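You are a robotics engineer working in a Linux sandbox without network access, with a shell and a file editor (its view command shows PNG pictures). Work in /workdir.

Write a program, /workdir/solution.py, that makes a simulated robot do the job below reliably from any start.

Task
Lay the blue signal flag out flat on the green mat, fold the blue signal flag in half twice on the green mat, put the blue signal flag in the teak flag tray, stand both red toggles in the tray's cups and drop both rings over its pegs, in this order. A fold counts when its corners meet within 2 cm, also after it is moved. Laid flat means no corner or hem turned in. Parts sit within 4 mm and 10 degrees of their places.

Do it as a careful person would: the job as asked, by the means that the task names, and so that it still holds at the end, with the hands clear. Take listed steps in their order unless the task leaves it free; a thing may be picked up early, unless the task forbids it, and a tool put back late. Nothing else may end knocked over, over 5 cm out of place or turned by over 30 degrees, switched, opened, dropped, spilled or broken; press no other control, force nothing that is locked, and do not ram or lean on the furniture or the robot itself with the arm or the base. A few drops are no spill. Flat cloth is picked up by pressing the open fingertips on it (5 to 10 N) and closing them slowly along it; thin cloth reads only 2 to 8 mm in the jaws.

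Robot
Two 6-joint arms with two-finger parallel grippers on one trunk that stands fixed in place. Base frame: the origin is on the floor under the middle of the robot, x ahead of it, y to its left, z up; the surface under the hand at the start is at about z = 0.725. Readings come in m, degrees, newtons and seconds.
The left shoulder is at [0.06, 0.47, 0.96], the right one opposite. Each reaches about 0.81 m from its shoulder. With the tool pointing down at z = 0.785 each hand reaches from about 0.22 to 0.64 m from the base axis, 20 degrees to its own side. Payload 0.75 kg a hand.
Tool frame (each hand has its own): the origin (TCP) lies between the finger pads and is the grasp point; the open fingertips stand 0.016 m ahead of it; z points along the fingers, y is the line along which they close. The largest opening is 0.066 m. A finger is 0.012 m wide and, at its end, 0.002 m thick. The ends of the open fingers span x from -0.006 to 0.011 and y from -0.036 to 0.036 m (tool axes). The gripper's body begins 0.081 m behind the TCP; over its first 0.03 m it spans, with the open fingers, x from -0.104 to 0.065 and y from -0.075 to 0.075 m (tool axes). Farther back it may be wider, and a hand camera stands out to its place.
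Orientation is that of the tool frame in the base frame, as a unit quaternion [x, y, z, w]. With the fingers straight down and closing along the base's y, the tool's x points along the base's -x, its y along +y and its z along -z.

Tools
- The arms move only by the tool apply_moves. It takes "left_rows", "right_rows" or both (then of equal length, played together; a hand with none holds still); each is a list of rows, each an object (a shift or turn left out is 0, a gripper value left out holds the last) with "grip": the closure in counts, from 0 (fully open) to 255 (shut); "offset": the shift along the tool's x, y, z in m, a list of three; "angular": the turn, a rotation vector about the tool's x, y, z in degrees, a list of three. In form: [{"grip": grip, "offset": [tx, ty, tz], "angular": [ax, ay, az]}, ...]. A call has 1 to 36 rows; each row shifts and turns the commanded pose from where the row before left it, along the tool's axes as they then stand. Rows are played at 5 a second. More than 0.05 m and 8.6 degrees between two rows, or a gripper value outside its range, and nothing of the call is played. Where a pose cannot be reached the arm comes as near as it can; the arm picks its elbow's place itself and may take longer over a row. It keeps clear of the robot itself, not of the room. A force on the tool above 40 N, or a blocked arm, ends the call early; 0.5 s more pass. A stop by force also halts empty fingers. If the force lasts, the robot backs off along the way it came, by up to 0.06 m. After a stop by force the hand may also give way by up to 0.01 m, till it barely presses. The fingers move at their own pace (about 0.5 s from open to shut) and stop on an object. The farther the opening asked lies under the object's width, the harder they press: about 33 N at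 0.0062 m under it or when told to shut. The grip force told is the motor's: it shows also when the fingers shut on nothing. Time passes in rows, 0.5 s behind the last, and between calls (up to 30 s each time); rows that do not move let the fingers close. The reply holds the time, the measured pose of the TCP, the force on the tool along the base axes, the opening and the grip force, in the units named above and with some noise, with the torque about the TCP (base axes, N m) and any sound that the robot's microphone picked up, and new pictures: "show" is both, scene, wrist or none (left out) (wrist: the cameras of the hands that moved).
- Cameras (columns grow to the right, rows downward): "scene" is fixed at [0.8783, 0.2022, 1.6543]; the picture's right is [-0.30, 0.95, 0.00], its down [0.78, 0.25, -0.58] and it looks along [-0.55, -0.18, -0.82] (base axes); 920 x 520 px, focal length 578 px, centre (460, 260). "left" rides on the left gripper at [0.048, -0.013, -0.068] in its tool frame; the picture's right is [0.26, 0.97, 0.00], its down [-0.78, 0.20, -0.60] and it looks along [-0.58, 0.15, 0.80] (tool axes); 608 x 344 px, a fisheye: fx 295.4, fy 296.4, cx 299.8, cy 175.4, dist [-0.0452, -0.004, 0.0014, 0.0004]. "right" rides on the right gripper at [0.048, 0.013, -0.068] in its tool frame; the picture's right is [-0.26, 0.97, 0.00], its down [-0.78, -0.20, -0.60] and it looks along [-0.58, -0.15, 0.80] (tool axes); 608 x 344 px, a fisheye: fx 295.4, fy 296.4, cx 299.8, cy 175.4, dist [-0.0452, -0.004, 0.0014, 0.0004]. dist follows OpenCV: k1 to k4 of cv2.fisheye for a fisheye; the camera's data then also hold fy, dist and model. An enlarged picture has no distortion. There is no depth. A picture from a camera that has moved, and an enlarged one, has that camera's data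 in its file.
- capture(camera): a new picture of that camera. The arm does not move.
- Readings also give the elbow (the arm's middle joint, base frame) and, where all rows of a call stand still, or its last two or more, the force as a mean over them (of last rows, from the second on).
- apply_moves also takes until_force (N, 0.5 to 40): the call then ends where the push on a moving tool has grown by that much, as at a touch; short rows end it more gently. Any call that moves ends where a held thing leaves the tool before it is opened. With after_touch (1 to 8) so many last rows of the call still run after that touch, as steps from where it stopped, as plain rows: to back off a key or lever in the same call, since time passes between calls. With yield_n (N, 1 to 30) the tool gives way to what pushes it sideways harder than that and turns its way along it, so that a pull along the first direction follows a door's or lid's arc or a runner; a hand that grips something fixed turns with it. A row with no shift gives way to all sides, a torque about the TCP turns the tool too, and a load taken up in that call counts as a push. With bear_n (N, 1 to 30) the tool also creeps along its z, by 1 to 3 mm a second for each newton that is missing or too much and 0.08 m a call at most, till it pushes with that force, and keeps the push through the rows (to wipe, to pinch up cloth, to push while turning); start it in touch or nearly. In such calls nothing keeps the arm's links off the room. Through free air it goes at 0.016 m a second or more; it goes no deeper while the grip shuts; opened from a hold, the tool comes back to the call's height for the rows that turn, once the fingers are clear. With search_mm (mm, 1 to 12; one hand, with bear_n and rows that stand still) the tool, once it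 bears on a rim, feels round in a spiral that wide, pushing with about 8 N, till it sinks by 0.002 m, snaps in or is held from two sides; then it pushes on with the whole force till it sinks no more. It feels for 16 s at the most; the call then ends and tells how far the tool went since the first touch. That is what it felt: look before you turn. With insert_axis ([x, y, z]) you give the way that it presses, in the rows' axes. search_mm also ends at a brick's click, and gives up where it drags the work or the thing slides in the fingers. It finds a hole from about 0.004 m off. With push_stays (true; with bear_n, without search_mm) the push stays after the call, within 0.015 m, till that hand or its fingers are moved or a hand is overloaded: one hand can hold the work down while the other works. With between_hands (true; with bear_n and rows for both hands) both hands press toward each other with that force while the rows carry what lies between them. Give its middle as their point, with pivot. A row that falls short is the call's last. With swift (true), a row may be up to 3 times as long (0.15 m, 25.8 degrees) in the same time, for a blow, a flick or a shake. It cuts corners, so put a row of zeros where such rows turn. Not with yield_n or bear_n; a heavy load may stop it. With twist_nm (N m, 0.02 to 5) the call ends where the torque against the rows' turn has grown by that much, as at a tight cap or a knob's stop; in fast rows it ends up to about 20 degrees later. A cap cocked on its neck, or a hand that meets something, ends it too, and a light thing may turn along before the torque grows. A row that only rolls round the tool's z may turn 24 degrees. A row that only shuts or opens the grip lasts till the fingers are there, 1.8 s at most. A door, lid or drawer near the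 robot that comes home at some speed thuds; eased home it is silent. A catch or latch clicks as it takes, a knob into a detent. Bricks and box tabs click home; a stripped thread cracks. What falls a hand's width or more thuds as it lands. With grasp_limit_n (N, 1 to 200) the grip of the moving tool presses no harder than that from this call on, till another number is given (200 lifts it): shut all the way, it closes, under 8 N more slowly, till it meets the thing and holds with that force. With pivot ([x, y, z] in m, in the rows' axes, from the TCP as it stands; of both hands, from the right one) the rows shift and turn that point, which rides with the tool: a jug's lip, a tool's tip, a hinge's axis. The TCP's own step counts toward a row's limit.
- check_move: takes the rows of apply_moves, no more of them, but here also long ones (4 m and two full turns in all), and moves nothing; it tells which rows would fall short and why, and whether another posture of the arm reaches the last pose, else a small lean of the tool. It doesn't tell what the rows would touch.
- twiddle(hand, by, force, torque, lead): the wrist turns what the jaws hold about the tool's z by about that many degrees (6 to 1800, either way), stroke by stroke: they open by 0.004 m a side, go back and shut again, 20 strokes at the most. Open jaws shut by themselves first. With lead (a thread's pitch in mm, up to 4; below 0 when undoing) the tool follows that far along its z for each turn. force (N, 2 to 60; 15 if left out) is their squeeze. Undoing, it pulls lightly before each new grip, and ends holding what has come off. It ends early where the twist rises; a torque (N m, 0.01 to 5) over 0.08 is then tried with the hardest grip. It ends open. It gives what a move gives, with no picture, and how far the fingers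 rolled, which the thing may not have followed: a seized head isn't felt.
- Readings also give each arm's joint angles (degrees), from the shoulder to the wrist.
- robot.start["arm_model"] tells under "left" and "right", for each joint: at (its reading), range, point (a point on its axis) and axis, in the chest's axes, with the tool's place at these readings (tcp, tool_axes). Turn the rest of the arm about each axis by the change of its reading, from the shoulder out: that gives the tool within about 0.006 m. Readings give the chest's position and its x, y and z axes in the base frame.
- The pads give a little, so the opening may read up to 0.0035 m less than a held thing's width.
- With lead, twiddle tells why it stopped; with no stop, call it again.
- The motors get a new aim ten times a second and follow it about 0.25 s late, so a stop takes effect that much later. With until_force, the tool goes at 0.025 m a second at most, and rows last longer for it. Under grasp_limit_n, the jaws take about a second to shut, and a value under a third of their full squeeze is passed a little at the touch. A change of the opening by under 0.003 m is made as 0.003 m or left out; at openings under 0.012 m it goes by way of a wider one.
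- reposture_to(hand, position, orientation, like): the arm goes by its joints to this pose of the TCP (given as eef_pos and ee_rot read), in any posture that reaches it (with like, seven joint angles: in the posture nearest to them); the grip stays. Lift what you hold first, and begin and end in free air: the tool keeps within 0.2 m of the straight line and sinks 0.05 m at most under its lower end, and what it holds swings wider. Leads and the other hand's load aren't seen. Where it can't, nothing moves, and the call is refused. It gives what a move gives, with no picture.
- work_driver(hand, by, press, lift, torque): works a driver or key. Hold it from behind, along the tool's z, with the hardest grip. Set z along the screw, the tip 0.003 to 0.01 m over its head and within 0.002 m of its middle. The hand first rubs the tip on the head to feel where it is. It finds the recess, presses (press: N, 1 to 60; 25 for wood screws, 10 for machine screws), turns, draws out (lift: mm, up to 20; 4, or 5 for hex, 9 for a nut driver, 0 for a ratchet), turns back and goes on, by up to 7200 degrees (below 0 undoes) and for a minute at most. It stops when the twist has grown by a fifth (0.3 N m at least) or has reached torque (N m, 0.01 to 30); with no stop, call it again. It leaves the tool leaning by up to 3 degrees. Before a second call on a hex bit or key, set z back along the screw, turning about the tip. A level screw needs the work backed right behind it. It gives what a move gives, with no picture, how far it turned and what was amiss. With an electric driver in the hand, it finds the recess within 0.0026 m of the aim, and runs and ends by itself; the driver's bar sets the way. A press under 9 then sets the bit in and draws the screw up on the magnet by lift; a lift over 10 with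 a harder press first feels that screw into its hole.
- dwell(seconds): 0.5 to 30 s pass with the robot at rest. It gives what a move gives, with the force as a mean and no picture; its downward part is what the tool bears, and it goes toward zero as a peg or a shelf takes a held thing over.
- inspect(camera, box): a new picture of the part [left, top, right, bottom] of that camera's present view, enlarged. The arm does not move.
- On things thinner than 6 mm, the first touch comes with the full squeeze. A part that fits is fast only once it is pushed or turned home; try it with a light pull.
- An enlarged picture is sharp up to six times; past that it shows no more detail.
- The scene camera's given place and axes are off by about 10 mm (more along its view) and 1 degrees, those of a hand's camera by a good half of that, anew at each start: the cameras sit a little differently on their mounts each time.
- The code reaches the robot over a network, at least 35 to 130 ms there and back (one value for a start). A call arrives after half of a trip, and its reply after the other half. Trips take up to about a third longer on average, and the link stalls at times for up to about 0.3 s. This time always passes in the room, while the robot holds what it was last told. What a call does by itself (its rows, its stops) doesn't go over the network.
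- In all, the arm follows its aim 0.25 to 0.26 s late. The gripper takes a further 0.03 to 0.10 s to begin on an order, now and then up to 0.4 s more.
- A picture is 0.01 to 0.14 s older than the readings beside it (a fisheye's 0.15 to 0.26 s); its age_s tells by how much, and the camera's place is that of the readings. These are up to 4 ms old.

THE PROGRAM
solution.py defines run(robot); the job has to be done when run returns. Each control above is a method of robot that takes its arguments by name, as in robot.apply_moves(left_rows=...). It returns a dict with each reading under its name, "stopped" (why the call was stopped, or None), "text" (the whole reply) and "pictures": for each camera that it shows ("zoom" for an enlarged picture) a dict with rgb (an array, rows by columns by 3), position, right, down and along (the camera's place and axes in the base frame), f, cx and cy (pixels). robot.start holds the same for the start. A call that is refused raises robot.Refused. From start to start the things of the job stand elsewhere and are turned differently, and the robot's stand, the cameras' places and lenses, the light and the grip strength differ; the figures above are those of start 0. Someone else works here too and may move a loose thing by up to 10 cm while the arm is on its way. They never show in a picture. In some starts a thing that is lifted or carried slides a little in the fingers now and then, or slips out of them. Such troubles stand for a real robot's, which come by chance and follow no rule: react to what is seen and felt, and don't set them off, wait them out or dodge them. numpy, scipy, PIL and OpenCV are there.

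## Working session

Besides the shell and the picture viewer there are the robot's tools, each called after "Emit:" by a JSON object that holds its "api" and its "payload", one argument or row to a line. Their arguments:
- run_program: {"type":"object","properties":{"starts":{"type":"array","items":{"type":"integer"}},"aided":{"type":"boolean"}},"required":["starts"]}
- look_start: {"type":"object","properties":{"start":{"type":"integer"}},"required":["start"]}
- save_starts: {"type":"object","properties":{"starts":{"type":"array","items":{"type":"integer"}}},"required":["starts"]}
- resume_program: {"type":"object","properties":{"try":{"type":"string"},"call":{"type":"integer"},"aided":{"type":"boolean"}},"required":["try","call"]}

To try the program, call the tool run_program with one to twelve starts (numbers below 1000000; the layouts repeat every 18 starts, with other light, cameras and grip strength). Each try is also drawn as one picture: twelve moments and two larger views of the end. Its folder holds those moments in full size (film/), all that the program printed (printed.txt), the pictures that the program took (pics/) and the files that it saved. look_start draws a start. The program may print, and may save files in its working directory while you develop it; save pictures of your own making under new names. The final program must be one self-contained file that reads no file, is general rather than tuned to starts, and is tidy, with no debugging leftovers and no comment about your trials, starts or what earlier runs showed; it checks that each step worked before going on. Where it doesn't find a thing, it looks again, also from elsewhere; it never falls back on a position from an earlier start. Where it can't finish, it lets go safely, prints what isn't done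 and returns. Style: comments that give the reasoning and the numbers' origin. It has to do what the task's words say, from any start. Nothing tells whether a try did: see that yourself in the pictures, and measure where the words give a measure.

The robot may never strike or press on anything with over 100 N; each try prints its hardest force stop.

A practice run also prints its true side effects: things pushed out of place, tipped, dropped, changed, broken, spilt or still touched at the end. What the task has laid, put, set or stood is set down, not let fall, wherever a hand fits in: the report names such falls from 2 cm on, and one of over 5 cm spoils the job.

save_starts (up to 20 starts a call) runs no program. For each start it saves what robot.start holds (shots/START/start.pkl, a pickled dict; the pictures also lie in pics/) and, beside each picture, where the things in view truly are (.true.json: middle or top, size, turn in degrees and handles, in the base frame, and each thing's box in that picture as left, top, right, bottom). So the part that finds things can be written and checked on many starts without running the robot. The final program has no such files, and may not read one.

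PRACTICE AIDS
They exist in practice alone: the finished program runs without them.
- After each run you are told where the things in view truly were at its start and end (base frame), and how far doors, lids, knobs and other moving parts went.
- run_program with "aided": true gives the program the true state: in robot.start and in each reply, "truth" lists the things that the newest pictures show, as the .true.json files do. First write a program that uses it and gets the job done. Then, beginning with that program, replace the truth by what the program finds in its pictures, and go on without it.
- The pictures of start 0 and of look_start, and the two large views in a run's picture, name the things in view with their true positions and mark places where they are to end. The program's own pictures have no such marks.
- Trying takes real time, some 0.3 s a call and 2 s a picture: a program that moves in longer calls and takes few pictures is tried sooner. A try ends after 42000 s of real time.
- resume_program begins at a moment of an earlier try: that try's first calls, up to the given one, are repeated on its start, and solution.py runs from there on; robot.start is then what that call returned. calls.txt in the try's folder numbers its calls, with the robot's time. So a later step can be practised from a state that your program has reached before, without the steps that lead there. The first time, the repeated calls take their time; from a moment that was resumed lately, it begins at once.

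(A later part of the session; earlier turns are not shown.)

```bash
cd /workdir; ls; wc -l src/*.py dev/g2.py dev/devtools.py; cat dev/build.py
```

```text
dev
pics
runs
shots
solution.py
src
src_old
src_old2
src_old3
start0
    18 src/00_head.py
   229 src/10_geom.py
   276 src/20_arm.py
    37 src/25_clear.py
   187 src/30_calib.py
   112 src/40_touch.py
   148 src/45_flag_sight.py
    93 src/46_tray_sight.py
   169 src/47_part_sight.py
    93 src/50_tray.py
   113 src/60_flag.py
   213 src/65_fold.py
   253 src/70_parts.py
    97 dev/g2.py
   120 dev/devtools.py
  2158 total
"""build.py [experiment.py ...]: solution.py = src/*.py (+ dev helpers + experiment); without arguments dbg() lines are dropped"""
import sys,glob,re
s='\n\n'.join(open(f).read() for f in sorted(glob.glob('/workdir/src/*.py')))
clean=re.sub(r'(?m)^ *dbg\(.*\n','',s)
open('/workdir/dev/sol.py','w').write(clean)
if len(sys.argv)>1: s+='\n\n'+open('/workdir/dev/devtools.py').read()+'\n\n'+'\n\n'.join(open(f).read() for f in sys.argv[1:])
else: s=clean
open('/workdir/solution.py','w').write(s)
compile(s,'solution.py','exec')
```

```bash
cd /workdir; cat src/00_head.py src/10_geom.py src/20_arm.py
```

```text
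"""Spread and fold the signal flag, stow it in the tray, then stow toggles and rings."""
import itertools

import cv2
import numpy as np
from scipy import ndimage
from scipy.optimize import least_squares
from scipy.spatial.transform import Rotation

TABLE = 0.725                      # height of the table top, from the job sheet
MAT = np.array([0.38, 0.46])       # the green mat, measured: depth and width
TIP = 0.016                        # the fingertips stand this far ahead of the TCP
JAW = 0.066                        # largest opening
UP = np.array([0.0, 0.0, 1.0])


class Trouble(Exception):
    """A step did not work and the program has no further way to try it."""
# ---------------------------------------------------------------- geometry

def unit(v):
    v = np.asarray(v, float)
    return v / (np.linalg.norm(v, axis=-1, keepdims=True) + 1e-12)


def turn(rotvec):
    return cv2.Rodrigues(np.asarray(rotvec, float))[0]


def rotvec(R):
    return Rotation.from_matrix(R).as_rotvec()


def frame(R, p):
    T = np.eye(4)
    T[:3, :3], T[:3, 3] = R, p
    return T


def inverse(T):
    return frame(T[:3, :3].T, -T[:3, :3].T @ T[:3, 3])


def apply(T, points):
    return np.asarray(points, float) @ T[:3, :3].T + T[:3, 3]


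def nudge(six):
    """A small rigid motion: rotation vector, then shift."""
    return frame(turn(six[:3]), six[3:])


def shifted(T, shift):
    return frame(T[:3, :3], T[:3, 3] + shift)


def lifted(poses, height):
    return {arm: shifted(T, UP * height) for arm, T in poses.items()}


def between(A, B, s):
    """The pose a share s of the way from A to B."""
    R = A[:3, :3] @ turn(s * rotvec(A[:3, :3].T @ B[:3, :3]))
    return frame(R, (1 - s) * A[:3, 3] + s * B[:3, 3])


def heading(degrees):
    a = np.radians(degrees)
    return np.array([np.cos(a), np.sin(a), 0.0])


def bearing(v):
    return np.degrees(np.arctan2(v[1], v[0]))


def wrapped(degrees, period=360.0):
    return (degrees + period / 2) % period - period / 2


def first_good(values, good):
    """The first of the values that is good, or else the last."""
    return next((v for v in values if good(v)), values[-1])


def at(xy, z):
    return np.array([xy[0], xy[1], z], float)


def attitude(yaw, lean=0.0, roll=0.0):
    """Tool axes for fingers that point down and lean toward the bearing yaw.

    The jaws close square to that bearing, and the hand camera looks along it.
    """
    fingers_down = np.diag([-1.0, 1.0, -1.0])
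    return Rotation.from_euler("ZYX", [yaw, -lean, roll], degrees=True).as_matrix() @ fingers_down


def tips_at(point, R):
    """The tool pose that puts the middle of the fingertips on a point."""
    return frame(R, np.asarray(point, float) - TIP * R[:, 2])


def tips_of(T):
    return T[:3, 3] + TIP * T[:3, 2]


# ---------------------------------------------------------------- pictures

class View:
    """A picture with its lens and the camera's calibrated pose."""

    def __init__(self, picture, owner, joints=None):
        self.rgb = (np.asarray(picture["rgb"]) * owner.balance).astype(np.float32)
        self.focal = np.array([picture["f"], picture.get("fy", picture["f"])])
        self.centre = np.array([picture["cx"], picture["cy"]]) - 0.5
        self.dist = picture["dist"] if picture.get("model") == "fisheye" else None
        u, _, v = np.linalg.svd(np.array([picture[k] for k in ("right", "down", "along")]).T)
        self.told = frame(u @ v, picture["position"])
        self.owner, self.joints = owner, joints
        self.place()

    def place(self):
        self.pose = self.owner.camera_pose(self.told, self.joints)
        self.eye = self.pose[:3, 3]

    def _bend(self, angle):
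        return 1 + sum(k * angle ** (2 * i + 2) for i, k in enumerate(self.dist))

    def own_rays(self, pixels):
        xy = (np.asarray(pixels, float) - self.centre) / self.focal
        if self.dist is None:
            return unit(np.concatenate([xy, np.ones_like(xy[..., :1])], -1))
        angle = bent = np.linalg.norm(xy, axis=-1, keepdims=True)
        for _ in range(8):
            angle = bent / self._bend(angle)
        return np.concatenate([unit(xy) * np.sin(angle), np.cos(angle)], -1)

    def rays(self, pixels):
        return self.own_rays(pixels) @ self.pose[:3, :3].T

    def on_level(self, pixels, z):
        d = self.rays(pixels)
        return self.eye + d * (z - self.eye[2]) / np.minimum(d[..., 2:], -1e-3)

    def pixels(self, points):
        c = apply(inverse(self.pose), points)
        if self.dist is None:
            return c[..., :2] / np.maximum(c[..., 2:], 1e-3) * self.focal + self.centre
        angle = np.arctan2(np.linalg.norm(c[..., :2], axis=-1, keepdims=True), c[..., 2:])
        return unit(c[..., :2]) * angle * self._bend(angle) * self.focal + self.centre

    def shows(self, points, margin=0):
        p = self.pixels(points)
        size = np.array(self.rgb.shape[1::-1])
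        return np.all((p >= margin) & (p <= size - 1 - margin), axis=-1)


class Plan:
    """A picture redrawn as seen from straight above, on the level z."""

    def __init__(self, view, middle, half, z, step=0.001):
        self.step, self.z = step, z
        self.origin = np.asarray(middle[:2], float) - half
        n = np.round(2 * np.broadcast_to(half, 2) / step).astype(int) + 1
        grid = np.stack(np.meshgrid(np.arange(n[0]), np.arange(n[1])), -1)
        self.points = self.world(grid)
        p = view.pixels(self.points).astype(np.float32)
        self.rgb = cv2.remap(view.rgb, p[..., 0], p[..., 1], cv2.INTER_LINEAR)

    def world(self, cells):
        xy = np.asarray(cells, float) * self.step + self.origin
        return np.concatenate([xy, np.full_like(xy[..., :1], self.z)], -1)

    def cells(self, points):
        return (np.asarray(points, float)[..., :2] - self.origin) / self.step


def sample(image, pixels):
    """Bilinear values of an image at pixel positions."""
    where = [pixels[..., 1], pixels[..., 0]]
    if image.ndim == 2:
        return ndimage.map_coordinates(image, where, order=1, mode="nearest")
    return np.stack([sample(image[..., k], pixels) for k in range(image.shape[2])], -1)


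def smooth(rgb, sigma=1.0):
    return cv2.GaussianBlur(rgb.astype(np.float32), (0, 0), sigma)


def edges(grey, least):
    """Sub-pixel edge points of a smooth image, with normals toward the brighter side."""
    gx, gy = cv2.Sobel(grey, cv2.CV_32F, 1, 0) / 8, cv2.Sobel(grey, cv2.CV_32F, 0, 1) / 8
    slope = np.hypot(gx, gy)
    v, u = np.nonzero(slope > least)
    p, n, here = np.c_[u, v].astype(float), unit(np.c_[gx[v, u], gy[v, u]]), slope[v, u]
    a, b = sample(slope, p - n), sample(slope, p + n)
    crest = (here >= a) & (here > b)
    p += n * (0.5 * (a - b) / np.minimum(a + b - 2 * here, -1e-6))[:, None]
    return p[crest], n[crest]


def blobs(mask, least=1):
    """The connected parts of a mask with at least so many pixels, largest first."""
    _, labels, stats, _ = cv2.connectedComponentsWithStats(mask.astype(np.uint8))
    area = stats[:, cv2.CC_STAT_AREA]
    return [labels == i for i in np.argsort(-area) if i > 0 and area[i] >= least]


def disc(radius):
    return cv2.getStructuringElement(cv2.MORPH_ELLIPSE, (2 * radius + 1, 2 * radius + 1))


def opened(mask, radius):
    return cv2.morphologyEx(mask.astype(np.uint8), cv2.MORPH_OPEN, disc(radius)) > 0


def closed(mask, radius):
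    return cv2.morphologyEx(mask.astype(np.uint8), cv2.MORPH_CLOSE, disc(radius)) > 0


def grown(mask, radius):
    return cv2.dilate(mask.astype(np.uint8), disc(radius)) > 0


def channels(rgb):
    return np.moveaxis(np.asarray(rgb, np.float32) + 1, -1, 0)


# Colours are told by ratios of the channels, which hold under any brightness.
def is_green(rgb):
    r, g, b = channels(rgb)
    return (g > 1.15 * r) & (g > 1.08 * b) & (g > 30)


def is_blue(rgb):
    r, g, b = channels(rgb)
    return (b > 1.9 * r) & (b > 1.5 * g) & (b > 40)


def is_red(rgb):
    r, g, b = channels(rgb)
    return (r > 2.0 * g) & (r > 1.8 * b) & (g < 1.45 * b + 6) & (r > 50)


def is_wood(rgb):
    r, g, b = channels(rgb)
    return (r > 1.12 * g) & (g > 1.17 * b) & (r > 1.45 * b) & (r > 35)
# ---------------------------------------------------------------- arms and cameras

HAND = 0.2      # from the wrist's centre to the TCP, as in the arm model
# How far each joint trails its command through friction, measured in free air.
STICTION = np.radians([0.2, 1.0, 0.5, 0.25, 0.42, 0.35])
# The torque per radian of lead, from how far the hand gives under a known push.
STIFFNESS = np.array([200.0, 200.0, 170.0, 30.0, 45.0, 30.0])


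class SceneCamera:
    name = "scene"

    def __init__(self):
        self.mount, self.balance = np.zeros(6), np.ones(3)

    def camera_pose(self, told, joints):
        return told @ nudge(self.mount)


class Arm:
    """One arm: its kinematics, its calibration and the pose last commanded.

    The readings come from the motors, so the true pose is that of joints which
    stand off by small constant angles. All callers work in true poses.
    """

    def __init__(self, name, start):
        self.name, self.side = name, 1 if name == "left" else -1
        model = start["arm_model"][name]
        self.real = [j for j, axis in enumerate(model["axis"]) if np.any(axis)]
        chest = frame(np.array(start["chest axes"]).T, start["chest position"])
        self.axes = unit(np.array(model["axis"])[self.real] @ chest[:3, :3].T)
        self.points = apply(chest, np.array(model["point"])[self.real])
        self.zero = np.radians(model["at"])[self.real]
        self.limits = np.radians(model["range"])[self.real]
        u, _, v = np.linalg.svd(np.array(model["tool_axes"]).T)
        self.home = chest @ frame(u @ v, model["tcp"])
        self.shoulder = self.points[1]
        self.offsets, self.mount, self.balance = np.zeros(6), np.zeros(6), np.ones(3)
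        self.joints = self.zero
        self.read(start)
        self.command, self.grip, self.push = self.joints, 0.0, np.zeros(3)

    def read(self, reply):
        def get(key):
            return reply[f"{self.name}_{key}"]
        self.told = frame(Rotation.from_quat(get("ee_rot")).as_matrix(), get("eef_pos"))
        # The pose is read more finely than the joint angles, so these are refined from it.
        self.joints = self.solve(self.told, np.radians(get("joint angles"))[self.real])[0]
        self.width, self.force = get("grip_width"), np.array(get("ft_force"))

    def chain(self, q):
        """Tool pose, joint axes and a point on each axis at the joint angles q."""
        T, axes, points = np.eye(4), [], []
        for axis, point, angle in zip(self.axes, self.points, q - self.zero):
            axes.append(T[:3, :3] @ axis)
            points.append(T[:3, :3] @ point + T[:3, 3])
            R = turn(axis * angle)
            T = T @ frame(R, point - R @ point)
        return T @ self.home, np.array(axes), np.array(points)

    def solve(self, goal, q=None):
        """Joint angles for a tool pose by damped Newton steps, and whether they reach it."""
        q = np.array(self.joints if q is None else q)
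        for _ in range(60):
            T, axes, points = self.chain(q)
            # The hand's length weighs turns against shifts.
            miss = np.r_[goal[:3, 3] - T[:3, 3], HAND * rotvec(goal[:3, :3] @ T[:3, :3].T)]
            if np.linalg.norm(miss) < 5e-5:
                return q, True
            J = np.c_[np.cross(axes, T[:3, 3] - points), HAND * axes].T
            step = np.linalg.solve(J.T @ J + 1e-5 * np.eye(6), J.T @ miss)
            q = np.clip(q + step * min(1, 0.3 / np.abs(step).max()), *self.limits.T)
        return q, False

    def posture(self, goal):
        """The usual joint angles (elbow up, wrist bent down) for a pose, or None."""
        azimuth = self.outward(goal[:3, 3] - HAND * goal[:3, 2])
        roll = wrapped(bearing(goal[:3, 1]) - 90 - azimuth)
        for guess in (roll, roll - 360 * np.sign(roll)):
            q, reached = self.solve(goal, np.radians([-self.side * azimuth, 20, 100, 0, 60,
                                                      self.side * np.clip(guess, -170, 170)]))
            if reached and q[4] > 0:
                return q
        return None

    def error(self, q):
        """What turns a pose as read at the joint angles q into the true one."""
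        return self.chain(q + self.offsets)[0] @ inverse(self.chain(q)[0])

    def camera_pose(self, told, joints):
        return self.error(joints) @ told @ nudge(self.mount)

    @property
    def pose(self):
        return self.chain(self.joints + self.offsets)[0]

    def outward(self, point):
        return bearing(np.asarray(point)[:2] - self.shoulder[:2])

    def stretch(self, goal):
        """Distance from shoulder to wrist; the arm is straight at 0.606 m."""
        return np.linalg.norm(goal[:3, 3] - HAND * goal[:3, 2] - self.shoulder)

    def line(self, goals, counts):
        """Joint angles (as read) along straight lines through true poses."""
        q, last, track = self.joints + self.offsets, self.pose, []
        for goal, n in zip(goals, counts):
            for i in range(n):
                q = self.solve(between(last, goal, (i + 1) / n), q)[0]
                track.append(q - self.offsets)
            dbg('reach', self, goal, q)
            last = goal
        return track

    def bend(self, q, force):
        """The lead of each joint that makes the fingertips push with this force."""
        T, axes, points = self.chain(q)
        return np.cross(axes, tips_of(T) - points) @ force / STIFFNESS

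    def commands(self, track, push):
        """Joint commands for a track: each joint is led by as much as friction holds it back.

        The push of the fingertips changes to the new one over the first rows.
        """
        lead = self.command - self.joints - self.bend(self.joints, self.push)
        last, out = self.joints, []
        for i, q in enumerate(track):
            lead = np.clip(lead + 6 * (q - last), -STICTION, STICTION)
            share = min(1, (i + 1) / min(len(track), 3))
            out.append(q + lead + self.bend(q, self.push + share * (push - self.push)))
            last = q
        self.push = push
        return out

    def reckon(self, track):
        """Correct the command, which the robot does not report, after a move in free air.

        Pressing and stops shift it, but a joint that has just moved trails it by its stiction.
        """
        first = max(len(track) - 4, 0)
        asked, went = track[-1] - track[first], self.joints - track[first]
        moving = (np.abs(asked) > 1.5 * STICTION) | (first == 0) & (went * np.sign(asked) > 0.002)
        lead = np.clip(self.command - self.joints, -STICTION, STICTION)
        self.command = self.joints + np.where(moving, np.sign(asked) * STICTION, lead)


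class Rig:
    """Both arms and the three cameras behind the robot's calls."""

    def __init__(self, robot):
        self.robot = robot
        self.left, self.right = self.arms = [Arm(n, robot.start) for n in ("left", "right")]
        self.scene = SceneCamera()
        self.reply = robot.start

    def look(self, camera, box=None):
        if box is None:
            picture = self.robot.capture(camera=camera.name)["pictures"][camera.name]
        else:
            box = [int(round(b)) for b in box]
            picture = self.robot.inspect(camera=camera.name, box=box)["pictures"]["zoom"]
        return View(picture, camera, getattr(camera, "joints", None))

    def play(self, commands, grips=None, **options):
        """Send each arm through its list of joint commands, one row each."""
        rows = {arm: [] for arm in commands}
        for k in range(len(next(iter(commands.values())))):
            ends = {arm: (arm.chain(arm.command)[0], arm.chain(c[k])[0]) for arm, c in commands.items()}
            # A row may shift by 0.05 m and turn by 8.6 degrees; swift ones by three times that.
            scale = 3 if options.get("swift") else 1
            n = max(count_rows(A, B, 0.049 * scale, 0.148 * scale) for A, B in ends.values())
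            for arm, (A, B) in ends.items():
                arm.command = commands[arm][k]
                for i in range(n):
                    step = inverse(between(A, B, i / n)) @ between(A, B, (i + 1) / n)
                    rows[arm].append({"offset": step[:3, 3].round(6).tolist(),
                                      "angular": np.degrees(rotvec(step[:3, :3])).round(4).tolist()})
                    if grips and arm in grips:
                        arm.grip = rows[arm][-1]["grip"] = float(np.clip(grips[arm][k], 0, 255))
        for first in range(0, len(rows[arm]), 36):
            part = {a.name + "_rows": r[first:first + 36] for a, r in rows.items()}
            self.reply = self.robot.apply_moves(**part, **options)
            for arm in self.arms:
                arm.read(self.reply)
            if self.reply["stopped"]:
                dbg('log', 'STOP', self.reply['t'], self.reply['stopped'][:70])
                for arm in commands:
                    arm.command = arm.joints
                break
        return self.reply

    def run(self, tracks, rest=0, free=True, jaws=None, push=None, **options):
        """Follow joint tracks, while the jaws go evenly to the given openings."""
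        count = len(next(iter(tracks.values())))
        grips = {arm: np.linspace(arm.grip, 255 * (1 - width / JAW), count + 1)[1:]
                 for arm, width in (jaws or {}).items()}
        commands = {arm: arm.commands(track, push[arm] if push else np.zeros(3))
                    for arm, track in tracks.items()}
        starts = {arm: arm.joints for arm in tracks}
        reply = self.play({arm: c + c[-1:] * rest for arm, c in commands.items()},
                          {arm: np.r_[g, [g[-1]] * rest] for arm, g in grips.items()}, **options)
        if free and not push and not reply["stopped"] and "bear_n" not in options:
            for arm, track in tracks.items():
                arm.reckon([starts[arm]] + track)
        return reply

    def move(self, paths, speed=0.15, **options):
        """Move on straight lines through true poses, the arms in step; speed is in m/s."""
        paths = {arm: p if isinstance(p, list) else [p] for arm, p in paths.items()}
        counts = np.max([[count_rows(A, B, speed / 5, 0.13) for A, B in zip([arm.pose] + p, p)]
                         for arm, p in paths.items()], axis=0)
        return self.run({arm: arm.line(p, counts) for arm, p in paths.items()}, **options)

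    def travel(self, goals, height=0.08, **options):
        """Go up till all of each hand is so far above the table, across, and down to the goals."""
        def raised(T):
            lowest = min(apply(T, BODY_POINTS)[:, 2].min(), tips_of(T)[2] - 0.033 * abs(T[2, 1]))
            return shifted(T, UP * max(0.0, TABLE + height - lowest))
        ways = {arm: [arm.pose, raised(arm.pose), raised(goal), goal] for arm, goal in goals.items()}
        postures = {arm: arm.posture(way[2]) for arm, way in ways.items()}
        if any(q is None for q in postures.values()):
            raise Trouble("a place is out of reach")
        tracks = {arm: [arm.joints] for arm in goals}
        for leg in range(3):
            count = max(count_rows(way[leg], way[leg + 1], 0.046, 0.135) for way in ways.values())
            if all(np.allclose(way[leg], way[leg + 1], atol=0.004) for way in ways.values()) and leg != 1:
                continue
            for arm, way in ways.items():
                q = first = tracks[arm][-1] + arm.offsets
                for share in np.arange(1, count + 1) / count:
                    T = between(way[leg], way[leg + 1], share)
                    if leg == 1:
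                        # The joints choose the way round, so that none of them meets its stop.
                        q = first + share * (postures[arm] - first)
                        T[:3, :3] = arm.chain(q)[0][:3, :3]
                        T[0, 3] += max(0.0, 0.015 - platform_gap(T))
                    q = arm.solve(T, q)[0]
                    tracks[arm].append(q - arm.offsets)
        return self.run({arm: track[1:] for arm, track in tracks.items()}, **options)

    def peer(self, goals, height=0.08, **options):
        """Travel to these poses and return what each hand's camera sees there."""
        # The pictures are up to 0.26 s old, so the hands rest a moment first.
        reply = self.travel(goals, height, rest=2, show="wrist", **options)
        return {arm: View(reply["pictures"][arm.name], arm, arm.joints) for arm in goals}

    def close_up(self, camera, view, points):
        """An enlarged picture round these points; view is the camera's present whole picture."""
        pixels, size = view.pixels(np.array(points)), np.array(view.rgb.shape[1::-1])
        low, high = np.clip(pixels.min(0), 0, size - 50), np.clip(pixels.max(0), 50, size)
        return self.look(camera, np.r_[low, np.maximum(high, low + 50)])

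    def home_in(self, goals, heights, force=10.0):
        """Come down over the goals by these heights; tells whether the way was free.

        Each step makes up for the last one's miss. Joints that keep turning one way
        are not held up by their stiction, so three steps end within about 1 mm.
        """
        for height in heights:
            reply = self.move(lifted(goals, height), 0.07)
            if reply["stopped"] or any(arm.force[2] > force for arm in goals):
                return False
        return True

    def hold(self, arms, rows, jaws=None, **options):
        """Stand still for so many rows, while the jaws go to the given openings."""
        grips = {arm: np.linspace(arm.grip, 255 * (1 - width / JAW), rows + 1)[1:]
                 for arm, width in (jaws or {}).items()}
        return self.play({arm: [arm.command] * rows for arm in arms}, grips, **options)


def count_rows(A, B, shift, twist):
    """How many rows lead from one pose to another within these steps."""
    return int(np.ceil(max(np.linalg.norm(B[:3, 3] - A[:3, 3]) / shift,
                           np.linalg.norm(rotvec(A[:3, :3].T @ B[:3, :3])) / twist, 1)))
```

```bash
cd /workdir; cat src/25_clear.py src/30_calib.py src/40_touch.py
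```

```text
# ---------------------------------------------------------------- reach and clearance

REACH = 0.588                          # the longest stretch of an arm that still leaves it nimble
PLATFORM = np.array([0.18, 0.835])     # front and top of the robot's own platform, as pictured
# The hand as boxes (low corner, high corner) in tool axes, measured in pictures:
# rail, body and wrist, stalk, the box on it, and the camera.
HAND_BOXES = np.array([
    [[-0.028, -0.076, -0.100], [0.028, 0.076, -0.074]],
    [[-0.030, -0.028, -0.225], [0.030, 0.028, -0.074]],
    [[-0.070, -0.020, -0.140], [-0.030, 0.020, -0.100]],
    [[-0.110, -0.026, -0.138], [-0.064, 0.026, -0.094]],
    [[0.028, -0.026, -0.094], [0.063, 0.026, -0.066]]])


def finger_points(opening):
    """Points along the edges of both fingers, which widen and thicken from tip to root."""
    return np.array([[0.0025 + sx * (0.006 + 0.022 * s), sy * (opening / 2 + t * (0.002 + 0.025 * s)),
                      TIP - 0.075 * s]
                     for s in np.linspace(0, 1, 9) for sx in (-1, 1) for sy in (-1, 1) for t in (0, 1)])


BODY_POINTS = np.array([low + share * (high - low) for low, high in HAND_BOXES
                        for share in itertools.product(np.linspace(0, 1, 4), repeat=3)])


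def platform_gap(T):
    p = apply(T, BODY_POINTS)
    return np.maximum(p[:, 0] - PLATFORM[0], p[:, 2] - PLATFORM[1]).min()


def hand_gap(A, B):
    """The least distance between the bodies of two hands."""
    def one_way(T):
        p = apply(T, BODY_POINTS)[:, None]
        out = np.maximum(HAND_BOXES[:, 0] - p, p - HAND_BOXES[:, 1])
        return np.linalg.norm(np.maximum(out, 0), axis=-1).min()
    return min(one_way(inverse(A) @ B), one_way(inverse(B) @ A))
# ---------------------------------------------------------------- calibration on the mat

# The corner of each open fingertip that is nearest to the hand camera, in tool axes.
TIP_CORNERS = np.array([[0.0085, -0.0334, TIP], [0.0085, 0.0334, TIP]])


class Mat:
    """The mat's rectangle: middle x, y and turn. Its axes are ahead and to the left."""

    def __init__(self, x, y, yaw):
        self.place = np.array([x, y, yaw], float)

    @property
    def pose(self):
        return frame(turn(UP * self.place[2]), at(self.place, TABLE))

    @property
    def corners(self):
        signs = np.array([[-1, -1], [1, -1], [1, 1], [-1, 1]])
        return apply(self.pose, np.c_[signs * MAT / 2, np.zeros(4)])

    def covers(self, points, margin=0.0):
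        return np.all(np.abs(apply(inverse(self.pose), points)[..., :2]) < MAT / 2 - margin, axis=-1)


def find_mat(view):
    """The mat as the smallest rectangle round its green, or None."""
    plan = Plan(view, (0.5, 0.0), np.array([0.35, 0.6]), TABLE, 0.003)
    rgb = smooth(plan.rgb)
    parts = blobs(closed(opened(is_green(rgb), 1) | is_blue(rgb), 3))
    if not parts:
        return None
    green = plan.points[parts[0] & is_green(rgb)][:, :2].astype(np.float32)
    if len(green) < 1000:
        return None
    middle, size, angle = cv2.minAreaRect(green)
    if np.abs(np.sort(size) - MAT).max() > 0.06:
        return None
    return Mat(*middle, np.radians(wrapped(angle + (90 if size[0] > size[1] else 0), 180)))


class MatEdges:
    """The points of one picture where green borders on the grey table."""

    def __init__(self, view):
        self.view = view
        rgb = smooth(view.rgb)
        p, n = edges(rgb[..., 0] + rgb[..., 2], 5)
        inside, outside = sample(rgb, p - 3.5 * n) + 1, sample(rgb, p + 3.5 * n) + 1
        # The table is 1.44 times as bright as the mat in green, and a further 1.23 and
        # 1.19 times in red and blue, whatever the camera's colour cast.
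        gain = outside / inside
        gain[:, ::2] /= gain[:, 1:2]
        keep = np.all(np.abs(gain - [1.24, 1.46, 1.19]) < [0.11, 0.22, 0.08], axis=1)
        self.p, self.n, self.table = p[keep][::3], n[keep][::3], outside[keep][::3]
        self.rays = view.own_rays(self.p)
        self.side = np.full(len(self.p), -1)

    def angles(self, corners):
        """The angle by which each point's ray misses each side of the mat."""
        a = apply(inverse(self.view.pose), corners)
        return self.rays @ unit(np.cross(a, np.roll(a, -1, 0))).T

    def match(self, corners, tolerance):
        """Give each point the side of the mat that it runs along, if it is near enough."""
        here, out, along = (self.view.on_level(self.p + d, TABLE)
                            for d in (0, self.n, self.n[:, ::-1] * [-1, 1]))
        sides = np.roll(corners, -1, 0) - corners
        reach = (here @ sides.T - np.sum(corners * sides, 1)) / np.sum(sides ** 2, 1)
        fits = ((np.abs(unit(along - here) @ unit(sides).T) > 0.93) & (np.abs(reach - 0.5) < 0.6)
                & ((out - here) @ np.cross(sides, UP).T > 0))
        miss = np.where(fits, np.abs(self.angles(corners)), np.inf)
        self.side = np.where(miss.min(1, initial=np.inf) < tolerance, miss.argmin(1), -1)

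    def misses(self, corners):
        used = self.side >= 0
        return self.angles(corners)[used, self.side[used]] * 300       # in pixels of a hand camera


def fit_line(points):
    """A line through 2-D points as (normal, offset)."""
    middle = points.mean(0)
    normal = np.linalg.svd(points - middle, full_matrices=False)[2][1]
    return normal, normal @ middle


def find_fingertips(views):
    """Pixels of the two fingertip corners, and the mask of the open fingers.

    Over pictures from several poses only the fingers stay black throughout.
    """
    value = smooth(np.max([v.rgb for v in views], axis=0).max(2), 0.8)
    dark, light = np.percentile(value, 15), np.percentile(value[:100, 200:400], 10)
    black = value < (dark + light) / 2
    rim, normal = edges(value, 8)
    rim = rim[sample(value, rim - 3 * normal) < (dark + light) / 2]
    tips = []
    # The fingers reach in from both sides; their corners are the extremes up and inward.
    for inward, columns in ((1, slice(120, 300)), (-1, slice(300, 490))):
        window = np.zeros_like(black)
        window[:, columns] = opened(black, 1)[:, columns]
        fingers = blobs(window, 2000)
        if not fingers:
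            return None, black
        p = np.argwhere(fingers[0])[:, ::-1]
        way = unit([0.6 * inward, -1])
        corner = p[np.argmax(p @ way)]
        off = rim - corner
        near = np.abs(np.linalg.norm(off, axis=1) - 9) < 5
        flank = off @ [way[1], -way[0]] > 0
        if min(np.sum(near & flank), np.sum(near & ~flank)) < 5:
            return None, black
        normals, offsets = zip(fit_line(rim[near & flank]), fit_line(rim[near & ~flank]))
        tips.append(np.linalg.solve(normals, offsets))
    return np.array(tips), black


def adjust(rig, mat, seen, fingertips):
    """Fit the mat's place, the joint offsets and the camera mounts to all that was seen."""
    # Each unknown with how far it is expected to be off (m and radians); the
    # figures for joints and mounts follow the robot's data sheet.
    hand_mount = [0.012] * 3 + [0.006] * 3
    unknowns = [(mat, "place", [1.0] * 3), (rig.scene, "mount", [0.02] * 3 + [0.012] * 3)]
    for arm in rig.arms:
        unknowns += [(arm, "offsets", [0.015] * 3 + [0.04] * 3), (arm, "mount", hand_mount)]
    spread = np.concatenate([s for _, _, s in unknowns])
    guess = np.r_[mat.place, np.zeros(len(spread) - 3)]

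    def misses(x):
        rest = x * spread + guess
        for owner, name, s in unknowns:
            setattr(owner, name, rest[:len(s)])
            rest = rest[len(s):]
        corners, out = mat.corners, [x]
        for e in seen:
            e.view.place()
            # Play in the joints moves a whole picture, so its points count as a few only.
            out.append(e.misses(corners) * 0.5)
        for view, tool, pixels in fingertips:
            camera = inverse(tool) @ view.told @ nudge(view.owner.mount)
            ahead = unit(apply(inverse(camera), TIP_CORNERS))
            out.append(np.tile((ahead - view.own_rays(pixels)).ravel() * 300, 4))
        return np.concatenate(out)

    x = (np.concatenate([getattr(o, n) for o, n, _ in unknowns]) - guess) / spread
    for tolerance in (0.16, 0.06, 0.02, 0.008):
        misses(x)
        for e in seen:
            e.match(mat.corners, tolerance)
        x = least_squares(misses, x, loss="soft_l1", x_scale="jac", max_nfev=12).x
    misses(x)


# Poses from which the left hand looks at the mat (the right one mirrors them):
# x, y from the mat's middle line, z, yaw, lean, roll. They differ in every joint,
# so that each joint's offset shows, and they span the places where the hand works.
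CALIBRATION_POSES = [
    (0.32, 0.17, 1.00, -10, -15, 0),
    (0.29, 0.16, 0.85, 20, -5, -15),
    (0.30, 0.20, 0.84, -40, 20, 5),
    (0.42, 0.18, 0.85, -125, 0, 0),
    (0.42, 0.21, 0.96, -95, -10, -10),
    (0.45, 0.36, 0.90, -115, 5, 15),
    (0.30, 0.38, 0.85, -65, 10, -10),
]


def calibrate(rig):
    """Find the mat, and with it the true poses of both hands and of all cameras."""
    scene = View(rig.robot.start["pictures"]["scene"], rig.scene)
    mat = find_mat(scene)
    seen, fingertips = [MatEdges(scene)], []
    for x, y, z, yaw, lean, roll in CALIBRATION_POSES:
        # Where the mat lies on the other arm's side, a hand does not follow it all the way.
        poses = {arm: frame(attitude(arm.side * yaw, lean, arm.side * roll),
                            [x, arm.side * (y + max(arm.side * mat.place[1], -0.03)), z]) for arm in rig.arms}
        reply = rig.move(poses, 0.23, rest=2, show="wrist")
        seen += [MatEdges(View(reply["pictures"][arm.name], arm, arm.joints)) for arm in rig.arms]
    for arm in rig.arms:
        views = [e.view for e in seen if e.view.owner is arm]
        pixels, arm.fingers = find_fingertips(views)
        fingertips.append((views[-1], arm.told, pixels))
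    adjust(rig, mat, seen, fingertips)
    for camera in [rig.scene] + rig.arms:
        table = np.vstack([e.table[e.side >= 0] for e in seen if e.view.owner is camera])
        camera.balance = np.median(table[:, 1:2] / table, axis=0)
    return mat
# ---------------------------------------------------------------- handling cloth

def tilted(R, way, degrees):
    """Tool axes turned so that the top of the hand leans the given way."""
    return turn(np.cross(UP, way) * np.radians(degrees)) @ R


def rolled(T, angle):
    """The pose with the line between its fingertips so many radians off level."""
    axis = unit(np.cross(T[:3, 1], UP))
    return tips_at(tips_of(T), turn(axis * (angle - np.arcsin(T[2, 1]))) @ T[:3, :3])


def resting(T):
    """The pose raised so that the lowest edge of leaning fingertips is where their middle was."""
    return shifted(T, -UP * min(x * T[2, 0] for x in (-0.0035, 0.0085)))


def press(rig, goals, force, openings, clear):
    """Set the fingertips down on their goals, aiming from so far above, and bear on them."""
    goals = {arm: resting(T) for arm, T in goals.items()}
    rig.move(lifted(goals, clear + 0.02), 0.2, jaws=openings)
    rig.home_in(goals, (clear + 0.008, clear))
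    rig.move(lifted(goals, 0.0005), 0.04, free=False)
    bear(rig, list(goals), force)


def bear(rig, arms, force):
    """Push straight down until each hand feels this force."""
    asked = {arm: force for arm in arms}
    for _ in range(4):
        rig.run({arm: [arm.joints] * 2 for arm in arms}, rest=1,
                push={arm: -UP * f for arm, f in asked.items()})
        # On the way down the joints' friction adds about 2 N to the reading.
        felt = {arm: arm.force[2] - 2.0 for arm in arms}
        if all(-0.2 < f / force - 1 < 0.7 for f in felt.values()):
            return
        asked = {arm: np.clip(asked[arm] + 0.5 * (force - felt[arm]), 0.6 * force, 1.6 * force)
                 for arm in arms}


def let_up(rig, arms):
    """Take the push off first, so that the fingertips rise without plucking at the cloth."""
    rig.run({arm: [arm.joints] * 2 for arm in arms}, push={arm: -UP for arm in arms})
    rig.move({arm: [shifted(arm.pose, UP * h) for h in (0.004, 0.008, 0.035)] for arm in arms}, 0.1)


def levelling(arm, slope):
    """The command that gives the line between the fingertips this slope, by the wrist alone."""
    T, axes, _ = arm.chain(arm.joints + arm.offsets)
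    step = np.linalg.solve(axes[3:].T, (slope - np.arcsin(T[2, 1])) * unit(np.cross(T[:3, 1], UP)))
    lead = step + STICTION[3:] * np.clip(step / 0.003, -1, 1)
    return np.r_[arm.command[:3], (arm.joints + arm.bend(arm.joints, arm.push))[3:] + lead]


def stroke(rig, goals, force, stages):
    """Slide the bearing fingertips through stages of openings; each stage lists those of its rows.

    Half a degree of slope would lift one fingertip off the cloth, so it is
    corrected between the stages.
    """
    slopes = {arm: np.arcsin(T[2, 1]) for arm, T in goals.items()}
    for stage in zip(*(stages[arm] for arm in goals)):
        for _ in range(3):
            reply = rig.play({arm: [levelling(arm, slopes[arm])] * len(stage[0]) for arm in goals},
                             {arm: 255 * (1 - np.array(w) / JAW) for arm, w in zip(goals, stage)})
            dbg('stroke', rig, goals, slopes)
            if not reply["stopped"]:
                break
            # Cloth that creeps under the pads can read as a slip, which ends the call and the push.
            for arm in goals:
                arm.push = np.zeros(3)
            stage = [w[-1:] for w in stage]
            bear(rig, list(goals), force)


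def pinch(rig, goals, force, opening):
    """Shut the bearing fingers slowly; a ridge of cloth rises between them."""
    stages = [[opening], [opening - 0.006], [opening - 0.013], [opening / 2 - 0.0025], [0, 0]]
    stroke(rig, goals, force, {arm: stages for arm in goals})


def gather(rig, arm, goal, force, opening):
    """Shut the bearing fingers while the right one stays put; so both layers rise in the ridge."""
    start, way = tips_of(arm.pose), unit(goal[:3, 1] * [1, 1, 0]) * -np.sign(goal[1, 1])
    stroke(rig, {arm: goal}, force, {arm: [[opening]]})
    for width in (opening - 0.007, opening - 0.016, opening - 0.03, 0.016, 0.0):
        tips = at(start + way * (opening - max(width, 0.003)) / 2, tips_of(arm.pose)[2])
        if rig.move({arm: tips_at(tips, goal[:3, :3])}, 0.02, push={arm: force * (0.15 * way - UP)},
                    jaws={arm: width})["stopped"]:
            arm.push = np.zeros(3)
            bear(rig, [arm], force)
        stroke(rig, {arm: goal}, force, {arm: [[width]]})


def has_cloth(arms):
    """Empty jaws read no opening at all, a ridge of this cloth 1.5 mm and more."""
    return all(arm.width > 0.0006 for arm in arms)


def dipped(T, way, dip, opening):
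    """The pose with the fingertip on the given side lower than the other one by dip."""
    return rolled(T, -dip / opening * np.sign(T[:3, 1] @ way))


def drag(rig, goals, force, speed=0.05):
    """Slide the bearing fingertips to new places; the cloth goes with them."""
    ways = {arm: (tips_of(T) - tips_of(arm.pose)) * [1, 1, 0] for arm, T in goals.items()}
    # The cloth's friction on the mat is about half of the push.
    push = {arm: force * (0.5 * d / (np.linalg.norm(d) + 0.004) - UP) for arm, d in ways.items()}
    rig.move({arm: tips_at(at(tips_of(T), tips_of(arm.pose)[2]), T[:3, :3])
              for arm, T in goals.items()}, speed, push=push)
```

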